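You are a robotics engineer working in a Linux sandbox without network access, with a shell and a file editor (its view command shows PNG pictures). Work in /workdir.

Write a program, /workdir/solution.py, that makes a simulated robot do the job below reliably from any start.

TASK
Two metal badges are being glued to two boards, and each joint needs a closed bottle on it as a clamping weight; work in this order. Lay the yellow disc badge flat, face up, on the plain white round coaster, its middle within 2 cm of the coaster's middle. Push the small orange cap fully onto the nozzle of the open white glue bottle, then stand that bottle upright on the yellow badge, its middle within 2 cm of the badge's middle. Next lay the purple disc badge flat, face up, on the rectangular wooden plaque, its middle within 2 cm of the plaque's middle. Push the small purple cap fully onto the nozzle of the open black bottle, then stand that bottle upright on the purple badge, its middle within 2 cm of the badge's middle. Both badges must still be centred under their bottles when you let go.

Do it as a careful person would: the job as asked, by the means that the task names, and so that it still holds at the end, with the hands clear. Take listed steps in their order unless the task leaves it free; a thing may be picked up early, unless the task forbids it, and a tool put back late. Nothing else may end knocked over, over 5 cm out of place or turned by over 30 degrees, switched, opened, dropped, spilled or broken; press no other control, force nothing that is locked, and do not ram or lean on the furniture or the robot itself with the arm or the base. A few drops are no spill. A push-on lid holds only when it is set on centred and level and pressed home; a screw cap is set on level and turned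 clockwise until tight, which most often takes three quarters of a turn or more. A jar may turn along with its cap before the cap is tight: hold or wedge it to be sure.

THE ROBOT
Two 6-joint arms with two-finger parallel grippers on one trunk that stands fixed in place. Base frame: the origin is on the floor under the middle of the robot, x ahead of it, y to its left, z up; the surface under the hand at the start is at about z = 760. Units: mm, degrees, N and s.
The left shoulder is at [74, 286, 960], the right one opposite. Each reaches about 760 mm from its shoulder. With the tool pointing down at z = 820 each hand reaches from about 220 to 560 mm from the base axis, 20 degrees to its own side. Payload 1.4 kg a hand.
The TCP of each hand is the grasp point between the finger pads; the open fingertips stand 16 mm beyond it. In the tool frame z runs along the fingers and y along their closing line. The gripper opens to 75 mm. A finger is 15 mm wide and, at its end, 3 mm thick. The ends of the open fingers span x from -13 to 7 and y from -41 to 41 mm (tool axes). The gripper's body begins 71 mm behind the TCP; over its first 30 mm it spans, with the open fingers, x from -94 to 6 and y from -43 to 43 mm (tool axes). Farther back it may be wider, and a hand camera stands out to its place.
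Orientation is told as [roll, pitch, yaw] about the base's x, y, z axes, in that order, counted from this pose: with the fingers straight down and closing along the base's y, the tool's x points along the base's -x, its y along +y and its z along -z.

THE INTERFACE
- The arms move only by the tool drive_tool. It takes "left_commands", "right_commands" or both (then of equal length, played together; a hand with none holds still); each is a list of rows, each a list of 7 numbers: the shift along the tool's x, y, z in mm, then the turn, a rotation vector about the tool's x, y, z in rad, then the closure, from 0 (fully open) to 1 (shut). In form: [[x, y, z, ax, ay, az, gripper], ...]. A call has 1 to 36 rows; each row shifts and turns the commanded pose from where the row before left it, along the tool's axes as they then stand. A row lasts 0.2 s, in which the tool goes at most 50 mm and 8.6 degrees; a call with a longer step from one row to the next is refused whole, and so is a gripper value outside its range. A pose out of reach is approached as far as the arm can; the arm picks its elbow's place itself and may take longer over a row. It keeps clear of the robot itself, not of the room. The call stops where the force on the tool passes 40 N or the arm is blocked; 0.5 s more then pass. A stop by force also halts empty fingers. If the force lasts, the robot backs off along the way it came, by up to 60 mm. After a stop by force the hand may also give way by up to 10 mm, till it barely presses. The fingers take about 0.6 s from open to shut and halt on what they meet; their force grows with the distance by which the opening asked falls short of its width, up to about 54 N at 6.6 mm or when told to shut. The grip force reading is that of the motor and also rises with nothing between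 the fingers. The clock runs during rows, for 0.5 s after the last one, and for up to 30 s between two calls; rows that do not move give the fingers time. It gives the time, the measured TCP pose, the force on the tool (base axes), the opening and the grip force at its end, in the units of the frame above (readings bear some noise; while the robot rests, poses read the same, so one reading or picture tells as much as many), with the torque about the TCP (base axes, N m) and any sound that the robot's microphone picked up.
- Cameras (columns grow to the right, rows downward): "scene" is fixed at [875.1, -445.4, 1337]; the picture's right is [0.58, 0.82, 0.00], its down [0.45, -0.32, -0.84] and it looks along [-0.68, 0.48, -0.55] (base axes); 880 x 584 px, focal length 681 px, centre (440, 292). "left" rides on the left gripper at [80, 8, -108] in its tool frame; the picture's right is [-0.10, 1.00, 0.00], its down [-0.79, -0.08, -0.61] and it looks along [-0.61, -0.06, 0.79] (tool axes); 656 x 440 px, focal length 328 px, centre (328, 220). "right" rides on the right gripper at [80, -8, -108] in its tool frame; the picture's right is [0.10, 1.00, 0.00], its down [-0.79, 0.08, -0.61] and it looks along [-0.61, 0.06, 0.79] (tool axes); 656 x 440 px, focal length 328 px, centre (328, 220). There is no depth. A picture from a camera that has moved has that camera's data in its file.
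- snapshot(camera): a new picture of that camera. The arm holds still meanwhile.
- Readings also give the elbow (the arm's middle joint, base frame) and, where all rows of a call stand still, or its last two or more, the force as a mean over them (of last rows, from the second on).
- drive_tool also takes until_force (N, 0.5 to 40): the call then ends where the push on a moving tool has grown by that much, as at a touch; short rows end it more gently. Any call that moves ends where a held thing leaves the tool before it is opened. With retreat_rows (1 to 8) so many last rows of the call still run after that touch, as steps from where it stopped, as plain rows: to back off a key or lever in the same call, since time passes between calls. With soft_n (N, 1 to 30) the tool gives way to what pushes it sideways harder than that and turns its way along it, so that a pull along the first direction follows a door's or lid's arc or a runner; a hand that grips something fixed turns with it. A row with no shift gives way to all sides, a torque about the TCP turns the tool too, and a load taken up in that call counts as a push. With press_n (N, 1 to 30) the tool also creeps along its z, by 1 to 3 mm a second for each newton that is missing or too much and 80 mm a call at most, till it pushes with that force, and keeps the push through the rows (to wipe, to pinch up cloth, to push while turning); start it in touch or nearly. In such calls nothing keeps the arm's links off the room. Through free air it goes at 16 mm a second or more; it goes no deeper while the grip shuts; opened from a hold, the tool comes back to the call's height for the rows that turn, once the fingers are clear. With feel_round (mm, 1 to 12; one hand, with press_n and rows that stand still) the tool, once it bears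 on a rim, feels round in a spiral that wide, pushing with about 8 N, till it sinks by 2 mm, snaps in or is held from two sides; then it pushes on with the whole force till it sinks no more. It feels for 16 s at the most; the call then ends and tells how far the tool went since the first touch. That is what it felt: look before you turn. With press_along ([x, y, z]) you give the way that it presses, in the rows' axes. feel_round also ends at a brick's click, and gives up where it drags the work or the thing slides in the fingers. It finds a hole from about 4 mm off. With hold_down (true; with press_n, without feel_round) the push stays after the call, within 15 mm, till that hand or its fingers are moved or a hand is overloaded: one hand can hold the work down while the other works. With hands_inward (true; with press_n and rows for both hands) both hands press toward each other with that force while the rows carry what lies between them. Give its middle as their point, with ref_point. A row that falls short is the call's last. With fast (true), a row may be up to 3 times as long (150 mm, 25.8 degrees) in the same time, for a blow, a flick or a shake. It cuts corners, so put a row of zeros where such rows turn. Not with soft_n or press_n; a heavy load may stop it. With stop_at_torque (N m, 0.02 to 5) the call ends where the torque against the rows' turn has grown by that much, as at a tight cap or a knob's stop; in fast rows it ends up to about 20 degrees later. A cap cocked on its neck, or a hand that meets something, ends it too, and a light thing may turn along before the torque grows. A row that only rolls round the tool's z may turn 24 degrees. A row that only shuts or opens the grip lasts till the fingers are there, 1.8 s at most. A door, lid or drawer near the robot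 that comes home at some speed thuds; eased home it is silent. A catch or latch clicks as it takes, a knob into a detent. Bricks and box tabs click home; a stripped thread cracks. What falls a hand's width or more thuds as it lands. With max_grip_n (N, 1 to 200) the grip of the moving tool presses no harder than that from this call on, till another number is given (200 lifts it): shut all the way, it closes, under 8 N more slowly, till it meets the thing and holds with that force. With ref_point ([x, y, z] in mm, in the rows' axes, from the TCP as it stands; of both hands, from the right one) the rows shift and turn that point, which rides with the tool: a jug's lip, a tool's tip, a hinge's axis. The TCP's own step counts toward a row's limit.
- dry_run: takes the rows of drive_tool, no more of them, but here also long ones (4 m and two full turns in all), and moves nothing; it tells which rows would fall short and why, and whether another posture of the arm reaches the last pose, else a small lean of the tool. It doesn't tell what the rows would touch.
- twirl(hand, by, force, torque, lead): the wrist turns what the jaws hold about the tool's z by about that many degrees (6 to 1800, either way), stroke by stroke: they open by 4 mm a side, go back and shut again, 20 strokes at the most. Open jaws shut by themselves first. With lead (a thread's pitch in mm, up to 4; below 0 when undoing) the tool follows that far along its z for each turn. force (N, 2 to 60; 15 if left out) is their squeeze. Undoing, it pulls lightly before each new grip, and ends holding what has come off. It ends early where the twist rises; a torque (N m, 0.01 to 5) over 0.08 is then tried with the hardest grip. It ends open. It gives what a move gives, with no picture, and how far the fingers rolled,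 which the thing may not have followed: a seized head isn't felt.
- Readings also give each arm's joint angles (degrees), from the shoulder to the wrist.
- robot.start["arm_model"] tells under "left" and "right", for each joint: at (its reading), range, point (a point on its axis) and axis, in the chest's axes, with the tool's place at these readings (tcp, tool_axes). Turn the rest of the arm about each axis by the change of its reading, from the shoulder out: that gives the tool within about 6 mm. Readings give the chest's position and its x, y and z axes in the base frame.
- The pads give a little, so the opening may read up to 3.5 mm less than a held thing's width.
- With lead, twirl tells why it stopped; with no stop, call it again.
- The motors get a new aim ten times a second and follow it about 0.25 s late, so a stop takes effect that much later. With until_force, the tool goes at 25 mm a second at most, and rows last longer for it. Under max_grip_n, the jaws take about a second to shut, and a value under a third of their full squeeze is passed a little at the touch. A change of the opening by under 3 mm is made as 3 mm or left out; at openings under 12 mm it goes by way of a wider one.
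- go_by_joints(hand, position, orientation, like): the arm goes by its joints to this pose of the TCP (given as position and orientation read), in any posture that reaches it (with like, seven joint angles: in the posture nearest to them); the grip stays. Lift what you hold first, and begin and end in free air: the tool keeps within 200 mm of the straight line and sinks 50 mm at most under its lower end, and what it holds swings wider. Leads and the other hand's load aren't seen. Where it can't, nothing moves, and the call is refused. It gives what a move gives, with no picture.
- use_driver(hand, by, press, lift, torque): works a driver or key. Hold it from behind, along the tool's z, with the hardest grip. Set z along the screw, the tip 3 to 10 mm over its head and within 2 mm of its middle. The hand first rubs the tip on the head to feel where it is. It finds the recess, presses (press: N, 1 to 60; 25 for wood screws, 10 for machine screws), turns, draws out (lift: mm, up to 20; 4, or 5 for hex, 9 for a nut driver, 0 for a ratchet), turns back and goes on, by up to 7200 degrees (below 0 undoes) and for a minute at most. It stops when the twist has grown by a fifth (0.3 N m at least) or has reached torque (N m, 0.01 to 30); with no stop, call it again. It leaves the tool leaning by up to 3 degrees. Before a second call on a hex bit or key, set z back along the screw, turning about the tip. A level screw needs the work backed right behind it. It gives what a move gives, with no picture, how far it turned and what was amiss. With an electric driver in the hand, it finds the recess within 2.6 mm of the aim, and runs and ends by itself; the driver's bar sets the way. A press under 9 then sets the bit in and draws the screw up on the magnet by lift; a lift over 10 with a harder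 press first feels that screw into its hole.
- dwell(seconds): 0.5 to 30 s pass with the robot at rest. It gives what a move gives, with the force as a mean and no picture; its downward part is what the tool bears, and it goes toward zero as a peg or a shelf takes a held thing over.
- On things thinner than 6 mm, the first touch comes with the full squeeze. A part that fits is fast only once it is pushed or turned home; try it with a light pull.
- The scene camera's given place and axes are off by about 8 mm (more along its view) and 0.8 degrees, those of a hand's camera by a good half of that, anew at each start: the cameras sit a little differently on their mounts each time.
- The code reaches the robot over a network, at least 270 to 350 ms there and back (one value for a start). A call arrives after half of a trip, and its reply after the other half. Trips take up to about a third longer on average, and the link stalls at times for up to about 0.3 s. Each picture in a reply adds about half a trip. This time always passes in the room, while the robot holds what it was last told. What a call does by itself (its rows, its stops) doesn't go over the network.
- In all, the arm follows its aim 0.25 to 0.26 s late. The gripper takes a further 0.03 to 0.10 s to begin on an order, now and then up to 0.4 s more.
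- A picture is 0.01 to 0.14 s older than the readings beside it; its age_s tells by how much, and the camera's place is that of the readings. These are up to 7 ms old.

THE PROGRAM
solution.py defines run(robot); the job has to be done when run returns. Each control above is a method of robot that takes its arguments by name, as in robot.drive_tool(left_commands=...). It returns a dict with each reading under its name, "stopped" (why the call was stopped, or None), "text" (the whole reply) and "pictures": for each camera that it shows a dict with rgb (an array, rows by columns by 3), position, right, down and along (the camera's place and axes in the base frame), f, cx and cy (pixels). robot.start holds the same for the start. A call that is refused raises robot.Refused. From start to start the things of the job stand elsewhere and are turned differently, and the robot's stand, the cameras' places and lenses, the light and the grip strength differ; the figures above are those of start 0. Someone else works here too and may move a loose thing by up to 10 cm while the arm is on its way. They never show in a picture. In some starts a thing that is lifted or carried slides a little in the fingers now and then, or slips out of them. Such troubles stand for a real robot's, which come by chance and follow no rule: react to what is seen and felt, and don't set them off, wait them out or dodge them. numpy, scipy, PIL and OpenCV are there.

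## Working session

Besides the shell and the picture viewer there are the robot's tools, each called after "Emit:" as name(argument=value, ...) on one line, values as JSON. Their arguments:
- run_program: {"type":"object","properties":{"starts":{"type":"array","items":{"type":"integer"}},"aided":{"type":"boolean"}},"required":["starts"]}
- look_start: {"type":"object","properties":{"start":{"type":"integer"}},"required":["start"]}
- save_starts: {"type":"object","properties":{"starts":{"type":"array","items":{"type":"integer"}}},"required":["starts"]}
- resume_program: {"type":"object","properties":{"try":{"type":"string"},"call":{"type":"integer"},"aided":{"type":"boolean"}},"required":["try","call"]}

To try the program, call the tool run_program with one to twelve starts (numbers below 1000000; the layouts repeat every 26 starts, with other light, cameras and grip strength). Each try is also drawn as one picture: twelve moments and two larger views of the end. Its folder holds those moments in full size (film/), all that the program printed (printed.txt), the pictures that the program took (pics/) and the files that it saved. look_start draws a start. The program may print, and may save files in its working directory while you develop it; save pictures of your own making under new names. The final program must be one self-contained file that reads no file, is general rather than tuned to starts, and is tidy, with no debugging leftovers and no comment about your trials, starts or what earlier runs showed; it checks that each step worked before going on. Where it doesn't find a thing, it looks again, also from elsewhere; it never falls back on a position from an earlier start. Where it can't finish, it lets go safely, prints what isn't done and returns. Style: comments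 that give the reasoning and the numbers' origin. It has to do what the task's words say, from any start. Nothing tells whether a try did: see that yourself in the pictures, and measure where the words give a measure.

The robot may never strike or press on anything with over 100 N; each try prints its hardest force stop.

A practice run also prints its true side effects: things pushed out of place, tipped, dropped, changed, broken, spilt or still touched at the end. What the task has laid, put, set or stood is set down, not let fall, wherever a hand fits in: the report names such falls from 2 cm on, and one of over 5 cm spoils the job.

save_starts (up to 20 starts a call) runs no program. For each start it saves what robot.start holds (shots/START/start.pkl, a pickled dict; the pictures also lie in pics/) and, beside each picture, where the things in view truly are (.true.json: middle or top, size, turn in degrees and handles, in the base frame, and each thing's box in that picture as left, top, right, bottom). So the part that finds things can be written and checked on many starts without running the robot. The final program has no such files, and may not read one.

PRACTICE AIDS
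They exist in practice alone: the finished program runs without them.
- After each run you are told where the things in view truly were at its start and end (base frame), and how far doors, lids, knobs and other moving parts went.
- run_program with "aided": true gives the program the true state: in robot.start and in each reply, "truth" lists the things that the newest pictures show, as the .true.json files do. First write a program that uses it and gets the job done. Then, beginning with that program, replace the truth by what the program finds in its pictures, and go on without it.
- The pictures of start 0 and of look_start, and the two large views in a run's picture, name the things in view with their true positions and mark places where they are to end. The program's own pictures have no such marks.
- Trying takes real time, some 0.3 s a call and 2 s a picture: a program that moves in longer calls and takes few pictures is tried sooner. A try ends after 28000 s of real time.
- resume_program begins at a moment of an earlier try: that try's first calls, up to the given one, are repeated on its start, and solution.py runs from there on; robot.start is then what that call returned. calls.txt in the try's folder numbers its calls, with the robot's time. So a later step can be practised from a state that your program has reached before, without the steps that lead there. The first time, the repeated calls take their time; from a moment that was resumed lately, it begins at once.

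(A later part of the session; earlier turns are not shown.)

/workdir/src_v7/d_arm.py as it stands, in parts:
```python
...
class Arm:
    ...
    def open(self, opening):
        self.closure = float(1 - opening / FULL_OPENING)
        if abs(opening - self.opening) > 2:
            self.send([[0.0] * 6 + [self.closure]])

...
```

Emit:
run_program(starts=[425,426,427,428,429,430,431,432,433,434,435,436])

```text
start 425: the program ran to its end; ended at 236 s after 146 calls; force stops 0; side effects: none; picture: runs/041_start425/film.png
truly, at the start (base frame, mm): badge blank middle [360.0, 170.0, 763.0], turned -90.0 degrees; blank coaster middle [450.0, 130.0, 762.0], turned -90.0 degrees; glue bottle middle [450.0, 250.0, 832.0], turned -90.0 degrees; badge blank middle [350.0, -120.0, 763.0], turned -90.0 degrees; wooden plaque middle [450.0, -70.0, 767.0], turned -90.0 degrees; resin bottle middle [450.0, -210.0, 832.0], turned -90.0 degrees; resin bottle cap middle [350.0, 70.0, 773.0], turned -90.0 degrees; glue bottle cap middle [350.0, -10.0, 773.0], turned -90.0 degrees; order card middle [570.0, 360.0, 760.0], turned -86.0 degrees
truly, at the end (base frame, mm): badge blank middle [451.0, 129.0, 767.0], turned -90.0 degrees; blank coaster middle [450.0, 130.0, 762.0], turned -90.0 degrees; glue bottle middle [454.0, 128.0, 842.0], turned -106.0 degrees; badge blank middle [452.0, -69.0, 777.0], turned -91.0 degrees; wooden plaque middle [450.0, -70.0, 767.0], turned -90.0 degrees; resin bottle middle [453.0, -68.0, 852.0], turned -72.0 degrees; glue bottle cap middle [454.0, 128.0, 905.0], turned -67.0 degrees; mailer lid middle [558.0, 630.0, 913.0], turned to 105.0 degrees (shut 0.0, open 115.0); mailer box middle [450.0, 630.0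, 790.0], turned -90.0 degrees; resin bottle cap middle [453.0, -68.0, 916.0], turned -99.0 degrees; order card middle [570.0, 360.0, 760.0], turned -86.0 degrees; eraser middle [620.0, 500.0, 766.0], turned -70.0 degrees
truly, parts that move: flamingo pencil pouch zip slider slides from 0 (shut) to 209 (open) mm: 0 at the start, 0 to 0 on the way, 0 at the end; flamingo pencil pouch flap turns from 0 (shut) to 40 (open) degrees: -0 at the start, -0 to -0 on the way, -0 at the end; mailer lid turns from 0 (shut) to 115 (open) degrees: 105 at the start, 105 to 105 on the way, 105 at the end
Bringing the yellow badge to the coaster.
Bringing the orange cap to the white bottle.
Bringing the white bottle to the yellow badge.
Bringing the purple badge to the plaque.
Bringing the purple cap to the black bottle.
Bringing the black bottle to the purple badge.
Done: both badges are centred on their boards, each under its closed bottle.

start 426: the program ran to its end; ended at 233 s after 140 calls; force stops 0; side effects: none; picture: runs/041_start426/film.png
truly, at the start (base frame, mm): badge blank middle [310.0, 170.0, 763.0], turned -90.0 degrees; blank coaster middle [400.0, 130.0, 762.0], turned -90.0 degrees; glue bottle middle [400.0, 250.0, 832.0], turned -90.0 degrees; badge blank middle [300.0, -120.0, 763.0], turned -90.0 degrees; wooden plaque middle [400.0, -70.0, 767.0], turned -90.0 degrees; resin bottle middle [400.0, -210.0, 832.0], turned -90.0 degrees; glue bottle cap middle [300.0, -10.0, 773.0], turned -90.0 degrees; resin bottle cap middle [300.0, 70.0, 773.0], turned -90.0 degrees; order card middle [520.0, 360.0, 760.0], turned -86.0 degrees; flamingo pencil pouch flap middle [590.0, -178.0, 773.0], turned to -0.0 degrees (shut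 0.0, open 40.0); toy brick box middle [609.0, -2.0, 775.0], turned -170.0 degrees; square highlighter middle [631.0, -50.0, 767.0], turned 87.0 degrees; square highlighter middle [640.0, -62.0, 767.0], turned 88.0 degrees; flamingo pencil pouch zip slider middle [646.0, -81.0, 785.0], slid to 0.0 (shut 0.0, open 209.0)
truly, at the end (base frame, mm): badge blank middle [401.0, 130.0, 767.0], turned -89.0 degrees; blank coaster middle [400.0, 130.0, 762.0], turned -90.0 degrees; glue bottle middle [404.0, 128.0, 842.0], turned -108.0 degrees; badge blank middle [402.0, -69.0, 777.0], turned -94.0 degrees; wooden plaque middle [400.0, -70.0, 767.0], turned -90.0 degrees; resin bottle middle [403.0, -68.0, 852.0], turned -71.0 degrees; mailer lid middle [508.0, 630.0, 913.0], turned to 105.0 degrees (shut 0.0, open 115.0); glue bottle cap middle [404.0, 128.0, 905.0], turned -65.0 degrees; mailer box middle [400.0, 630.0, 790.0], turned -90.0 degrees; order card middle [520.0, 360.0, 760.0], turned -86.0 degrees; resin bottle cap middle [403.0, -68.0, 916.0], turned -89.0 degrees; eraser middle [570.0, 500.0, 766.0], turned -70.0 degrees
truly, parts that move: flamingo pencil pouch flap turns from 0 (shut) to 40 (open) degrees: -0 at the start, -0 to -0 on the way, -0 at the end; flamingo pencil pouch zip slider slides from 0 (shut) to 209 (open) mm: 0 at the start, 0 to 0 on the way, 0 at the end; mailer lid turns from 0 (shut) to 115 (open) degrees: 105 at the start, 105 to 105 on the way, 105 at the end
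Bringing the yellow badge to the coaster.
Bringing the orange cap to the white bottle.
Bringing the white bottle to the yellow badge.
Bringing the purple badge to the plaque.
Bringing the purple cap to the black bottle.
Bringing the black bottle to the purple badge.
Done: both badges are centred on their boards, each under its closed bottle.

start 427: the program ran to its end; ended at 267 s after 160 calls; force stops 0; side effects: none; picture: runs/041_start427/film.png
truly, at the start (base frame, mm): badge blank middle [360.0, 270.0, 763.0], turned -90.0 degrees; blank coaster middle [450.0, 230.0, 762.0], turned -90.0 degrees; glue bottle middle [450.0, 350.0, 832.0], turned -90.0 degrees; badge blank middle [350.0, -20.0, 763.0], turned -90.0 degrees; wooden plaque middle [450.0, 30.0, 767.0], turned -90.0 degrees; resin bottle middle [450.0, -110.0, 832.0], turned -90.0 degrees; resin bottle cap middle [350.0, 170.0, 773.0], turned -90.0 degrees; glue bottle cap middle [350.0, 90.0, 773.0], turned -90.0 degrees; flamingo pencil pouch flap middle [640.0, -78.0, 773.0], turned to -0.0 degrees (shut 0.0, open 40.0); gem painting kit middle [717.0, -139.0, 770.0], turned -90.0 degrees; mesh zip pouch flap middle [783.0, -278.0, 765.0], turned to -0.0 degrees (shut 0.0, open 40.0); mesh zip pouch middle [784.0, -276.0, 763.0], turned -90.0 degrees; order card middle [570.0, 460.0, 760.0], turned -86.0 degrees; satin pouch middle [761.0, -120.0, 762.0], turned -90.0 degrees; postal scale middle [610.0, -660.0, 769.0], turned -90.0 degrees; wrapped leopard purse middle [702.0, -12.0, 772.0], turned -90.0 degrees
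truly, at the end (base frame, mm): blank coaster middle [450.0, 230.0, 762.0], turned -90.0 degrees; glue bottle middle [456.0, 229.0, 842.0], turned -109.0 degrees; badge blank middle [449.0, 31.0, 777.0], turned -89.0 degrees; wooden plaque middle [450.0, 30.0, 767.0], turned -90.0 degrees; resin bottle middle [451.0, 28.0, 852.0], turned -78.0 degrees; glue bottle cap middle [456.0, 229.0, 905.0], turned -63.0 degrees; order card middle [570.0, 460.0, 760.0], turned -86.0 degrees; resin bottle cap middle [451.0, 28.0, 916.0], turned -111.0 degrees; mailer lid middle [558.0, 730.0, 913.0], turned to 105.0 degrees (shut 0.0, open 115.0); mailer box middle [450.0, 730.0, 790.0], turned -90.0 degrees
truly, parts that move: flamingo pencil pouch flap turns from 0 (shut) to 40 (open) degrees: -0 at the start, -0 to -0 on the way, -0 at the end; mesh zip pouch flap turns from 0 (shut) to 40 (open) degrees: -0 at the start, -0 to -0 on the way, -0 at the end; flamingo pencil pouch zip slider slides from 0 (shut) to 209 (open) mm: 0 at the start, 0 to 0 on the way, 0 at the end; mailer lid turns from 0 (shut) to 115 (open) degrees: 105 at the start, 105 to 105 on the way, 105 at the end
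Bringing the yellow badge to the coaster.
Bringing the orange cap to the white bottle.
Bringing the white bottle to the yellow badge.
Bringing the purple badge to the plaque.
Bringing the purple cap to the black bottle.
Bringing the black bottle to the purple badge.
Done: both badges are centred on their boards, each under its closed bottle.

start 428: the program ran to its end; ended at 260 s after 150 calls; force stops 0; side effects: none; picture: runs/041_start428/film.png
truly, at the start (base frame, mm): badge blank middle [460.0, 70.0, 763.0], turned -90.0 degrees; blank coaster middle [550.0, 30.0, 762.0], turned -90.0 degrees; glue bottle middle [550.0, 150.0, 832.0], turned -90.0 degrees; badge blank middle [450.0, -220.0, 763.0], turned -90.0 degrees; wooden plaque middle [550.0, -170.0, 767.0], turned -90.0 degrees; resin bottle middle [550.0, -310.0, 832.0], turned -90.0 degrees; glue bottle cap middle [450.0, -110.0, 773.0], turned -90.0 degrees; resin bottle cap middle [450.0, -30.0, 773.0], turned -90.0 degrees; mailer box middle [550.0, 530.0, 790.0], turned -90.0 degrees; mailer lid middle [658.0, 530.0, 913.0], turned to 105.0 degrees (shut 0.0, open 115.0)
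truly, at the end (base frame, mm): badge blank middle [553.0, 29.0, 767.0], turned -89.0 degrees; blank coaster middle [550.0, 30.0, 762.0], turned -90.0 degrees; glue bottle middle [554.0, 28.0, 842.0], turned -102.0 degrees; badge blank middle [551.0, -169.0, 777.0], turned -87.0 degrees; wooden plaque middle [550.0, -170.0, 767.0], turned -90.0 degrees; resin bottle middle [551.0, -169.0, 852.0], turned -74.0 degrees; resin bottle cap middle [551.0, -169.0, 916.0], turned -110.0 degrees
truly, parts that move: mailer lid turns from 0 (shut) to 115 (open) degrees: 105 at the start, 105 to 105 on the way, 105 at the end; flamingo pencil pouch zip slider slides from 0 (shut) to 209 (open) mm: 0 at the start, 0 to 0 on the way, 0 at the end; flamingo pencil pouch flap turns from 0 (shut) to 40 (open) degrees: -0 at the start, -0 to -0 on the way, -0 at the end
Bringing the yellow badge to the coaster.
Bringing the orange cap to the white bottle.
Bringing the white bottle to the yellow badge.
Bringing the purple badge to the plaque.
Bringing the purple cap to the black bottle.
Bringing the black bottle to the purple badge.
Done: both badges are centred on their boards, each under its closed bottle.

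start 429: the program ran to its end; ended at 248 s after 147 calls; force stops 0; side effects: none; picture: runs/041_start429/film.png
truly, at the start (base frame, mm): badge blank middle [410.0, 170.0, 763.0], turned -90.0 degrees; blank coaster middle [500.0, 130.0, 762.0], turned -90.0 degrees; glue bottle middle [500.0, 250.0, 832.0], turned -90.0 degrees; badge blank middle [400.0, -120.0, 763.0], turned -90.0 degrees; wooden plaque middle [500.0, -70.0, 767.0], turned -90.0 degrees; resin bottle middle [500.0, -210.0, 832.0], turned -90.0 degrees; glue bottle cap middle [400.0, -10.0, 773.0], turned -90.0 degrees; resin bottle cap middle [400.0, 70.0, 773.0], turned -90.0 degrees; mailer box middle [500.0, 630.0, 790.0], turned -90.0 degrees; mailer lid middle [608.0, 630.0, 913.0], turned to 105.0 degrees (shut 0.0, open 115.0)
truly, at the end (base frame, mm): badge blank middle [501.0, 130.0, 767.0], turned -91.0 degrees; blank coaster middle [500.0, 130.0, 762.0], turned -90.0 degrees; glue bottle middle [503.0, 129.0, 842.0], turned -104.0 degrees; badge blank middle [501.0, -70.0, 777.0], turned -90.0 degrees; wooden plaque middle [500.0, -70.0, 767.0], turned -90.0 degrees; resin bottle middle [500.0, -69.0, 852.0], turned -74.0 degrees; glue bottle cap middle [503.0, 129.0, 905.0], turned -69.0 degrees; resin bottle cap middle [500.0, -69.0, 916.0], turned -98.0 degrees; order card middle [620.0, 360.0, 760.0], turned -86.0 degrees
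truly, parts that move: mailer lid turns from 0 (shut) to 115 (open) degrees: 105 at the start, 105 to 105 on the way, 105 at the end; flamingo pencil pouch zip slider slides from 0 (shut) to 209 (open) mm: 0 at the start, 0 to 0 on the way, 0 at the end; flamingo pencil pouch flap turns from 0 (shut) to 40 (open) degrees: -0 at the start, -0 to -0 on the way, -0 at the end
Bringing the yellow badge to the coaster.
Bringing the orange cap to the white bottle.
Bringing the white bottle to the yellow badge.
Bringing the purple badge to the plaque.
Bringing the purple cap to the black bottle.
Bringing the black bottle to the purple badge.
Done: both badges are centred on their boards, each under its closed bottle.

start 430: the program ran to its end; ended at 234 s after 145 calls; force stops 0; side effects: none; picture: runs/041_start430/film.png
truly, at the start (base frame, mm): badge blank middle [410.0, 220.0, 763.0], turned -90.0 degrees; blank coaster middle [500.0, 180.0, 762.0], turned -90.0 degrees; glue bottle middle [500.0, 300.0, 832.0], turned -90.0 degrees; badge blank middle [400.0, -70.0, 763.0], turned -90.0 degrees; wooden plaque middle [500.0, -20.0, 767.0], turned -90.0 degrees; resin bottle middle [500.0, -160.0, 832.0], turned -90.0 degrees; resin bottle cap middle [400.0, 120.0, 773.0], turned -90.0 degrees; glue bottle cap middle [400.0, 40.0, 773.0], turned -90.0 degrees; order card middle [620.0, 410.0, 760.0], turned -86.0 degrees
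truly, at the end (base frame, mm): badge blank middle [502.0, 180.0, 767.0], turned -80.0 degrees; blank coaster middle [500.0, 180.0, 762.0], turned -90.0 degrees; glue bottle middle [504.0, 179.0, 842.0], turned -105.0 degrees; wooden plaque middle [500.0, -20.0, 767.0], turned -90.0 degrees; resin bottle middle [503.0, -19.0, 852.0], turned -75.0 degrees; glue bottle cap middle [504.0, 179.0, 905.0], turned -66.0 degrees; mailer box middle [500.0, 680.0, 790.0], turned -90.0 degrees; order card middle [620.0, 410.0, 760.0], turned -86.0 degrees; mailer lid middle [608.0, 680.0, 913.0], turned to 105.0 degrees (shut 0.0, open 115.0)
truly, parts that move: flamingo pencil pouch zip slider slides from 0 (shut) to 209 (open) mm: 0 at the start, 0 to 0 on the way, 0 at the end; flamingo pencil pouch flap turns from 0 (shut) to 40 (open) degrees: -0 at the start, -0 to -0 on the way, -0 at the end; mailer lid turns from 0 (shut) to 115 (open) degrees: 105 at the start, 105 to 105 on the way, 105 at the end
Bringing the yellow badge to the coaster.
Bringing the orange cap to the white bottle.
Bringing the white bottle to the yellow badge.
Bringing the purple badge to the plaque.
Bringing the purple cap to the black bottle.
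Bringing the black bottle to the purple badge.
Done: both badges are centred on their boards, each under its closed bottle.

start 431: the program ran to its end; ended at 246 s after 146 calls; force stops 0; side effects: none; picture: runs/041_start431/film.png
truly, at the start (base frame, mm): badge blank middle [410.0, 170.0, 763.0], turned -90.0 degrees; blank coaster middle [500.0, 130.0, 762.0], turned -90.0 degrees; glue bottle middle [500.0, 250.0, 832.0], turned -90.0 degrees; badge blank middle [400.0, -120.0, 763.0], turned -90.0 degrees; wooden plaque middle [500.0, -70.0, 767.0], turned -90.0 degrees; resin bottle middle [500.0, -210.0, 832.0], turned -90.0 degrees; resin bottle cap middle [400.0, 70.0, 773.0], turned -90.0 degrees; glue bottle cap middle [400.0, -10.0, 773.0], turned -90.0 degrees
truly, at the end (base frame, mm): badge blank middle [500.0, 131.0, 767.0], turned -91.0 degrees; blank coaster middle [500.0, 130.0, 762.0], turned -90.0 degrees; glue bottle middle [501.0, 131.0, 842.0], turned -105.0 degrees; badge blank middle [498.0, -69.0, 777.0], turned -90.0 degrees; wooden plaque middle [500.0, -70.0, 767.0], turned -90.0 degrees; resin bottle middle [499.0, -67.0, 852.0], turned -74.0 degrees; glue bottle cap middle [501.0, 131.0, 905.0], turned -69.0 degrees; mailer box middle [500.0, 630.0, 790.0], turned -90.0 degrees; resin bottle cap middle [499.0, -66.0, 916.0], turned -109.0 degrees; order card middle [620.0, 360.0, 760.0], turned -86.0 degrees
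truly, parts that move: flamingo pencil pouch zip slider slides from 0 (shut) to 209 (open) mm: 0 at the start, 0 to 0 on the way, 0 at the end; flamingo pencil pouch flap turns from 0 (shut) to 40 (open) degrees: -0 at the start, -0 to -0 on the way, -0 at the end; mailer lid turns from 0 (shut) to 115 (open) degrees: 105 at the start, 105 to 105 on the way, 105 at the end
Bringing the yellow badge to the coaster.
Bringing the orange cap to the white bottle.
Bringing the white bottle to the yellow badge.
Bringing the purple badge to the plaque.
Bringing the purple cap to the black bottle.
Bringing the black bottle to the purple badge.
Done: both badges are centred on their boards, each under its closed bottle.

start 432: the program ran to its end; ended at 256 s after 149 calls; force stops 0; side effects: none; picture: runs/041_start432/film.png
truly, at the start (base frame, mm): badge blank middle [410.0, 220.0, 763.0], turned -90.0 degrees; blank coaster middle [500.0, 180.0, 762.0], turned -90.0 degrees; glue bottle middle [500.0, 300.0, 832.0], turned -90.0 degrees; badge blank middle [400.0, -70.0, 763.0], turned -90.0 degrees; wooden plaque middle [500.0, -20.0, 767.0], turned -90.0 degrees; resin bottle middle [500.0, -160.0, 832.0], turned -90.0 degrees; resin bottle cap middle [400.0, 120.0, 773.0], turned -90.0 degrees; glue bottle cap middle [400.0, 40.0, 773.0], turned -90.0 degrees
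truly, at the end (base frame, mm): badge blank middle [501.0, 180.0, 767.0], turned -80.0 degrees; blank coaster middle [500.0, 180.0, 762.0], turned -90.0 degrees; glue bottle middle [502.0, 180.0, 842.0], turned -105.0 degrees; wooden plaque middle [500.0, -20.0, 767.0], turned -90.0 degrees; resin bottle middle [502.0, -18.0, 852.0], turned -75.0 degrees; glue bottle cap middle [502.0, 180.0, 905.0], turned -68.0 degrees; order card middle [620.0, 410.0, 760.0], turned -86.0 degrees
truly, parts that move: flamingo pencil pouch zip slider slides from 0 (shut) to 209 (open) mm: 0 at the start, 0 to 0 on the way, 0 at the end; flamingo pencil pouch flap turns from 0 (shut) to 40 (open) degrees: -0 at the start, -0 to -0 on the way, -0 at the end; mailer lid turns from 0 (shut) to 115 (open) degrees: 105 at the start, 105 to 105 on the way, 105 at the end
Bringing the yellow badge to the coaster.
Bringing the orange cap to the white bottle.
Bringing the white bottle to the yellow badge.
Bringing the purple badge to the plaque.
Bringing the purple cap to the black bottle.
Bringing the black bottle to the purple badge.
Done: both badges are centred on their boards, each under its closed bottle.

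start 433: the program ran to its end; ended at 246 s after 151 calls; force stops 0; side effects: none; picture: runs/041_start433/film.png
truly, at the start (base frame, mm): badge blank middle [410.0, 120.0, 763.0], turned -90.0 degrees; blank coaster middle [500.0, 80.0, 762.0], turned -90.0 degrees; glue bottle middle [500.0, 200.0, 832.0], turned -90.0 degrees; badge blank middle [400.0, -170.0, 763.0], turned -90.0 degrees; wooden plaque middle [500.0, -120.0, 767.0], turned -90.0 degrees; resin bottle middle [500.0, -260.0, 832.0], turned -90.0 degrees; glue bottle cap middle [400.0, -60.0, 773.0], turned -90.0 degrees; resin bottle cap middle [400.0, 20.0, 773.0], turned -90.0 degrees; mailer box middle [500.0, 580.0, 790.0], turned -90.0 degrees; mailer lid middle [608.0, 580.0, 913.0], turned to 105.0 degrees (shut 0.0, open 115.0)
truly, at the end (base frame, mm): badge blank middle [502.0, 79.0, 767.0], turned -89.0 degrees; blank coaster middle [500.0, 80.0, 762.0], turned -90.0 degrees; glue bottle middle [505.0, 76.0, 842.0], turned -106.0 degrees; badge blank middle [500.0, -119.0, 777.0], turned -89.0 degrees; wooden plaque middle [500.0, -120.0, 767.0], turned -90.0 degrees; resin bottle middle [500.0, -119.0, 852.0], turned -72.0 degrees; resin bottle cap middle [500.0, -119.0, 916.0], turned -98.0 degrees; glue bottle cap middle [506.0, 76.0, 905.0], turned -73.0 degrees; order card middle [620.0, 310.0, 760.0], turned -86.0 degrees
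truly, parts that move: mailer lid turns from 0 (shut) to 115 (open) degrees: 105 at the start, 105 to 105 on the way, 105 at the end; flamingo pencil pouch zip slider slides from 0 (shut) to 209 (open) mm: 0 at the start, 0 to 0 on the way, 0 at the end; flamingo pencil pouch flap turns from 0 (shut) to 40 (open) degrees: -0 at the start, -0 to -0 on the way, -0 at the end
Bringing the yellow badge to the coaster.
Bringing the orange cap to the white bottle.
Bringing the white bottle to the yellow badge.
Bringing the purple badge to the plaque.
Bringing the purple cap to the black bottle.
Bringing the black bottle to the purple badge.
Done: both badges are centred on their boards, each under its closed bottle.

start 434: the program ran to its end; ended at 233 s after 148 calls; force stops 0; side effects: none; picture: runs/041_start434/film.png
truly, at the start (base frame, mm): badge blank middle [360.0, 170.0, 763.0], turned -90.0 degrees; blank coaster middle [450.0, 130.0, 762.0], turned -90.0 degrees; glue bottle middle [450.0, 250.0, 832.0], turned -90.0 degrees; badge blank middle [350.0, -120.0, 763.0], turned -90.0 degrees; wooden plaque middle [450.0, -70.0, 767.0], turned -90.0 degrees; resin bottle middle [450.0, -210.0, 832.0], turned -90.0 degrees; resin bottle cap middle [350.0, 70.0, 773.0], turned -90.0 degrees; glue bottle cap middle [350.0, -10.0, 773.0], turned -90.0 degrees; flamingo pencil pouch flap middle [640.0, -178.0, 773.0], turned to -0.0 degrees (shut 0.0, open 40.0); order card middle [570.0, 360.0, 760.0], turned -86.0 degrees
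truly, at the end (base frame, mm): badge blank middle [450.0, 130.0, 767.0], turned -90.0 degrees; blank coaster middle [450.0, 130.0, 762.0], turned -90.0 degrees; glue bottle middle [452.0, 130.0, 842.0], turned -106.0 degrees; badge blank middle [449.0, -71.0, 777.0], turned -91.0 degrees; wooden plaque middle [450.0, -70.0, 767.0], turned -90.0 degrees; resin bottle middle [449.0, -71.0, 852.0], turned -73.0 degrees; glue bottle cap middle [452.0, 130.0, 905.0], turned -67.0 degrees; resin bottle cap middle [449.0, -71.0, 916.0], turned -99.0 degrees; order card middle [570.0, 360.0, 760.0], turned -86.0 degrees
truly, parts that move: flamingo pencil pouch flap turns from 0 (shut) to 40 (open) degrees: -0 at the start, -0 to -0 on the way, -0 at the end; mailer lid turns from 0 (shut) to 115 (open) degrees: 105 at the start, 105 to 105 on the way, 105 at the end; flamingo pencil pouch zip slider slides from 0 (shut) to 209 (open) mm: 0 at the start, 0 to 0 on the way, 0 at the end
Bringing the yellow badge to the coaster.
Bringing the orange cap to the white bottle.
Bringing the white bottle to the yellow badge.
Bringing the purple badge to the plaque.
Bringing the purple cap to the black bottle.
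Bringing the black bottle to the purple badge.
Done: both badges are centred on their boards, each under its closed bottle.

start 435: the program ran to its end; ended at 232 s after 145 calls; force stops 0; side effects: none; picture: runs/041_start435/film.png
truly, at the start (base frame, mm): badge blank middle [410.0, 170.0, 763.0], turned -90.0 degrees; blank coaster middle [500.0, 130.0, 762.0], turned -90.0 degrees; glue bottle middle [500.0, 250.0, 832.0], turned -90.0 degrees; badge blank middle [400.0, -120.0, 763.0], turned -90.0 degrees; wooden plaque middle [500.0, -70.0, 767.0], turned -90.0 degrees; resin bottle middle [500.0, -210.0, 832.0], turned -90.0 degrees; resin bottle cap middle [400.0, 70.0, 773.0], turned -90.0 degrees; glue bottle cap middle [400.0, -10.0, 773.0], turned -90.0 degrees
truly, at the end (base frame, mm): badge blank middle [499.0, 130.0, 767.0], turned -91.0 degrees; blank coaster middle [500.0, 130.0, 762.0], turned -90.0 degrees; glue bottle middle [500.0, 130.0, 842.0], turned -105.0 degrees; badge blank middle [499.0, -71.0, 777.0], turned -91.0 degrees; wooden plaque middle [500.0, -70.0, 767.0], turned -90.0 degrees; resin bottle middle [498.0, -70.0, 852.0], turned -74.0 degrees; glue bottle cap middle [500.0, 130.0, 905.0], turned -69.0 degrees; mailer box middle [500.0, 630.0, 790.0], turned -90.0 degrees; mailer lid middle [608.0, 630.0, 913.0], turned to 105.0 degrees (shut 0.0, open 115.0); resin bottle cap middle [498.0, -70.0, 916.0], turned -109.0 degrees; order card middle [620.0, 360.0, 760.0], turned -86.0 degrees
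truly, parts that move: flamingo pencil pouch zip slider slides from 0 (shut) to 209 (open) mm: 0 at the start, 0 to 0 on the way, 0 at the end; flamingo pencil pouch flap turns from 0 (shut) to 40 (open) degrees: -0 at the start, -0 to -0 on the way, -0 at the end; mailer lid turns from 0 (shut) to 115 (open) degrees: 105 at the start, 105 to 105 on the way, 105 at the end
Bringing the yellow badge to the coaster.
Bringing the orange cap to the white bottle.
Bringing the white bottle to the yellow badge.
Bringing the purple badge to the plaque.
Bringing the purple cap to the black bottle.
Bringing the black bottle to the purple badge.
Done: both badges are centred on their boards, each under its closed bottle.

start 436: the program ran to its end; ended at 235 s after 151 calls; force stops 0; side effects: none; picture: runs/041_start436/film.png
truly, at the start (base frame, mm): badge blank middle [360.0, 170.0, 763.0], turned -90.0 degrees; blank coaster middle [450.0, 130.0, 762.0], turned -90.0 degrees; glue bottle middle [450.0, 250.0, 832.0], turned -90.0 degrees; badge blank middle [350.0, -120.0, 763.0], turned -90.0 degrees; wooden plaque middle [450.0, -70.0, 767.0], turned -90.0 degrees; resin bottle middle [450.0, -210.0, 832.0], turned -90.0 degrees; resin bottle cap middle [350.0, 70.0, 773.0], turned -90.0 degrees; glue bottle cap middle [350.0, -10.0, 773.0], turned -90.0 degrees; order card middle [570.0, 360.0, 760.0], turned -86.0 degrees
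truly, at the end (base frame, mm): badge blank middle [455.0, 128.0, 767.0], turned -96.0 degrees; blank coaster middle [450.0, 130.0, 762.0], turned -90.0 degrees; glue bottle middle [457.0, 127.0, 842.0], turned -107.0 degrees; badge blank middle [449.0, -71.0, 777.0], turned -92.0 degrees; wooden plaque middle [450.0, -70.0, 767.0], turned -90.0 degrees; resin bottle middle [450.0, -70.0, 852.0], turned -72.0 degrees; glue bottle cap middle [457.0, 127.0, 905.0], turned -67.0 degrees; order card middle [570.0, 360.0, 760.0], turned -86.0 degrees; resin bottle cap middle [450.0, -69.0, 916.0], turned -100.0 degrees
truly, parts that move: flamingo pencil pouch zip slider slides from 0 (shut) to 209 (open) mm: 0 at the start, 0 to 0 on the way, 0 at the end; flamingo pencil pouch flap turns from 0 (shut) to 40 (open) degrees: -0 at the start, -0 to -0 on the way, -0 at the end; mailer lid turns from 0 (shut) to 115 (open) degrees: 105 at the start, 105 to 105 on the way, 105 at the end
Bringing the yellow badge to the coaster.
Setback: the yellow badge has been moved.
Bringing the yellow badge to the coaster.
Bringing the orange cap to the white bottle.
Bringing the white bottle to the yellow badge.
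Bringing the purple badge to the plaque.
Bringing the purple cap to the black bottle.
Bringing the black bottle to the purple badge.
Done: both badges are centred on their boards, each under its closed bottle.
```

```bash
cd /workdir; python3 - <<'EOF'
import glob,cv2,numpy as np,json
ims=[]
for r,s in (('041',428),('041',430),('041',432),('041',427),('040',415),('040',413)):
    f=sorted(glob.glob(f'runs/{r}_start{s}/pics/*_scene.png'))[-1]; im=cv2.imread(f); j=json.load(open(f[:-4]+'.json'))
    if not ims: print(j)
    c={428:(550,-70),430:(500,80),432:(500,80),427:(450,130),415:(450,130),413:(450,80)}[s]
    g=lambda *k:next(np.array(j[x],float) for x in k if x in j)
    p=np.array([*c,830.])-g('position'); u=g('f')*(p@g('right'))/(p@g('along'))+g('cx'); v=g('f')*(p@g('down'))/(p@g('along'))+g('cy')
    pad=cv2.copyMakeBorder(im,200,200,200,200,0); u,v=int(u)+200,int(v)+200
    cr=cv2.resize(pad[v-130:v+130,u-150:u+150],None,fx=2,fy=2,interpolation=cv2.INTER_CUBIC); cv2.putText(cr,str(s),(5,25),0,0.8,(0,255,255),2); ims.append(cr)
cv2.imwrite('pics/v.png',np.vstack([np.hstack(ims[:3]),np.hstack(ims[3:])]))
EOF
```

```text
{'position': [580.5, 720.5, 1486.5], 'right': [-0.9648, 0.263, 0.0], 'down': [0.1463, 0.5367, -0.831], 'along': [-0.2186, -0.8017, -0.5563], 'f': 802.3, 'cx': 440.0, 'cy': 292.0, 'age_s': 0.039}
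```

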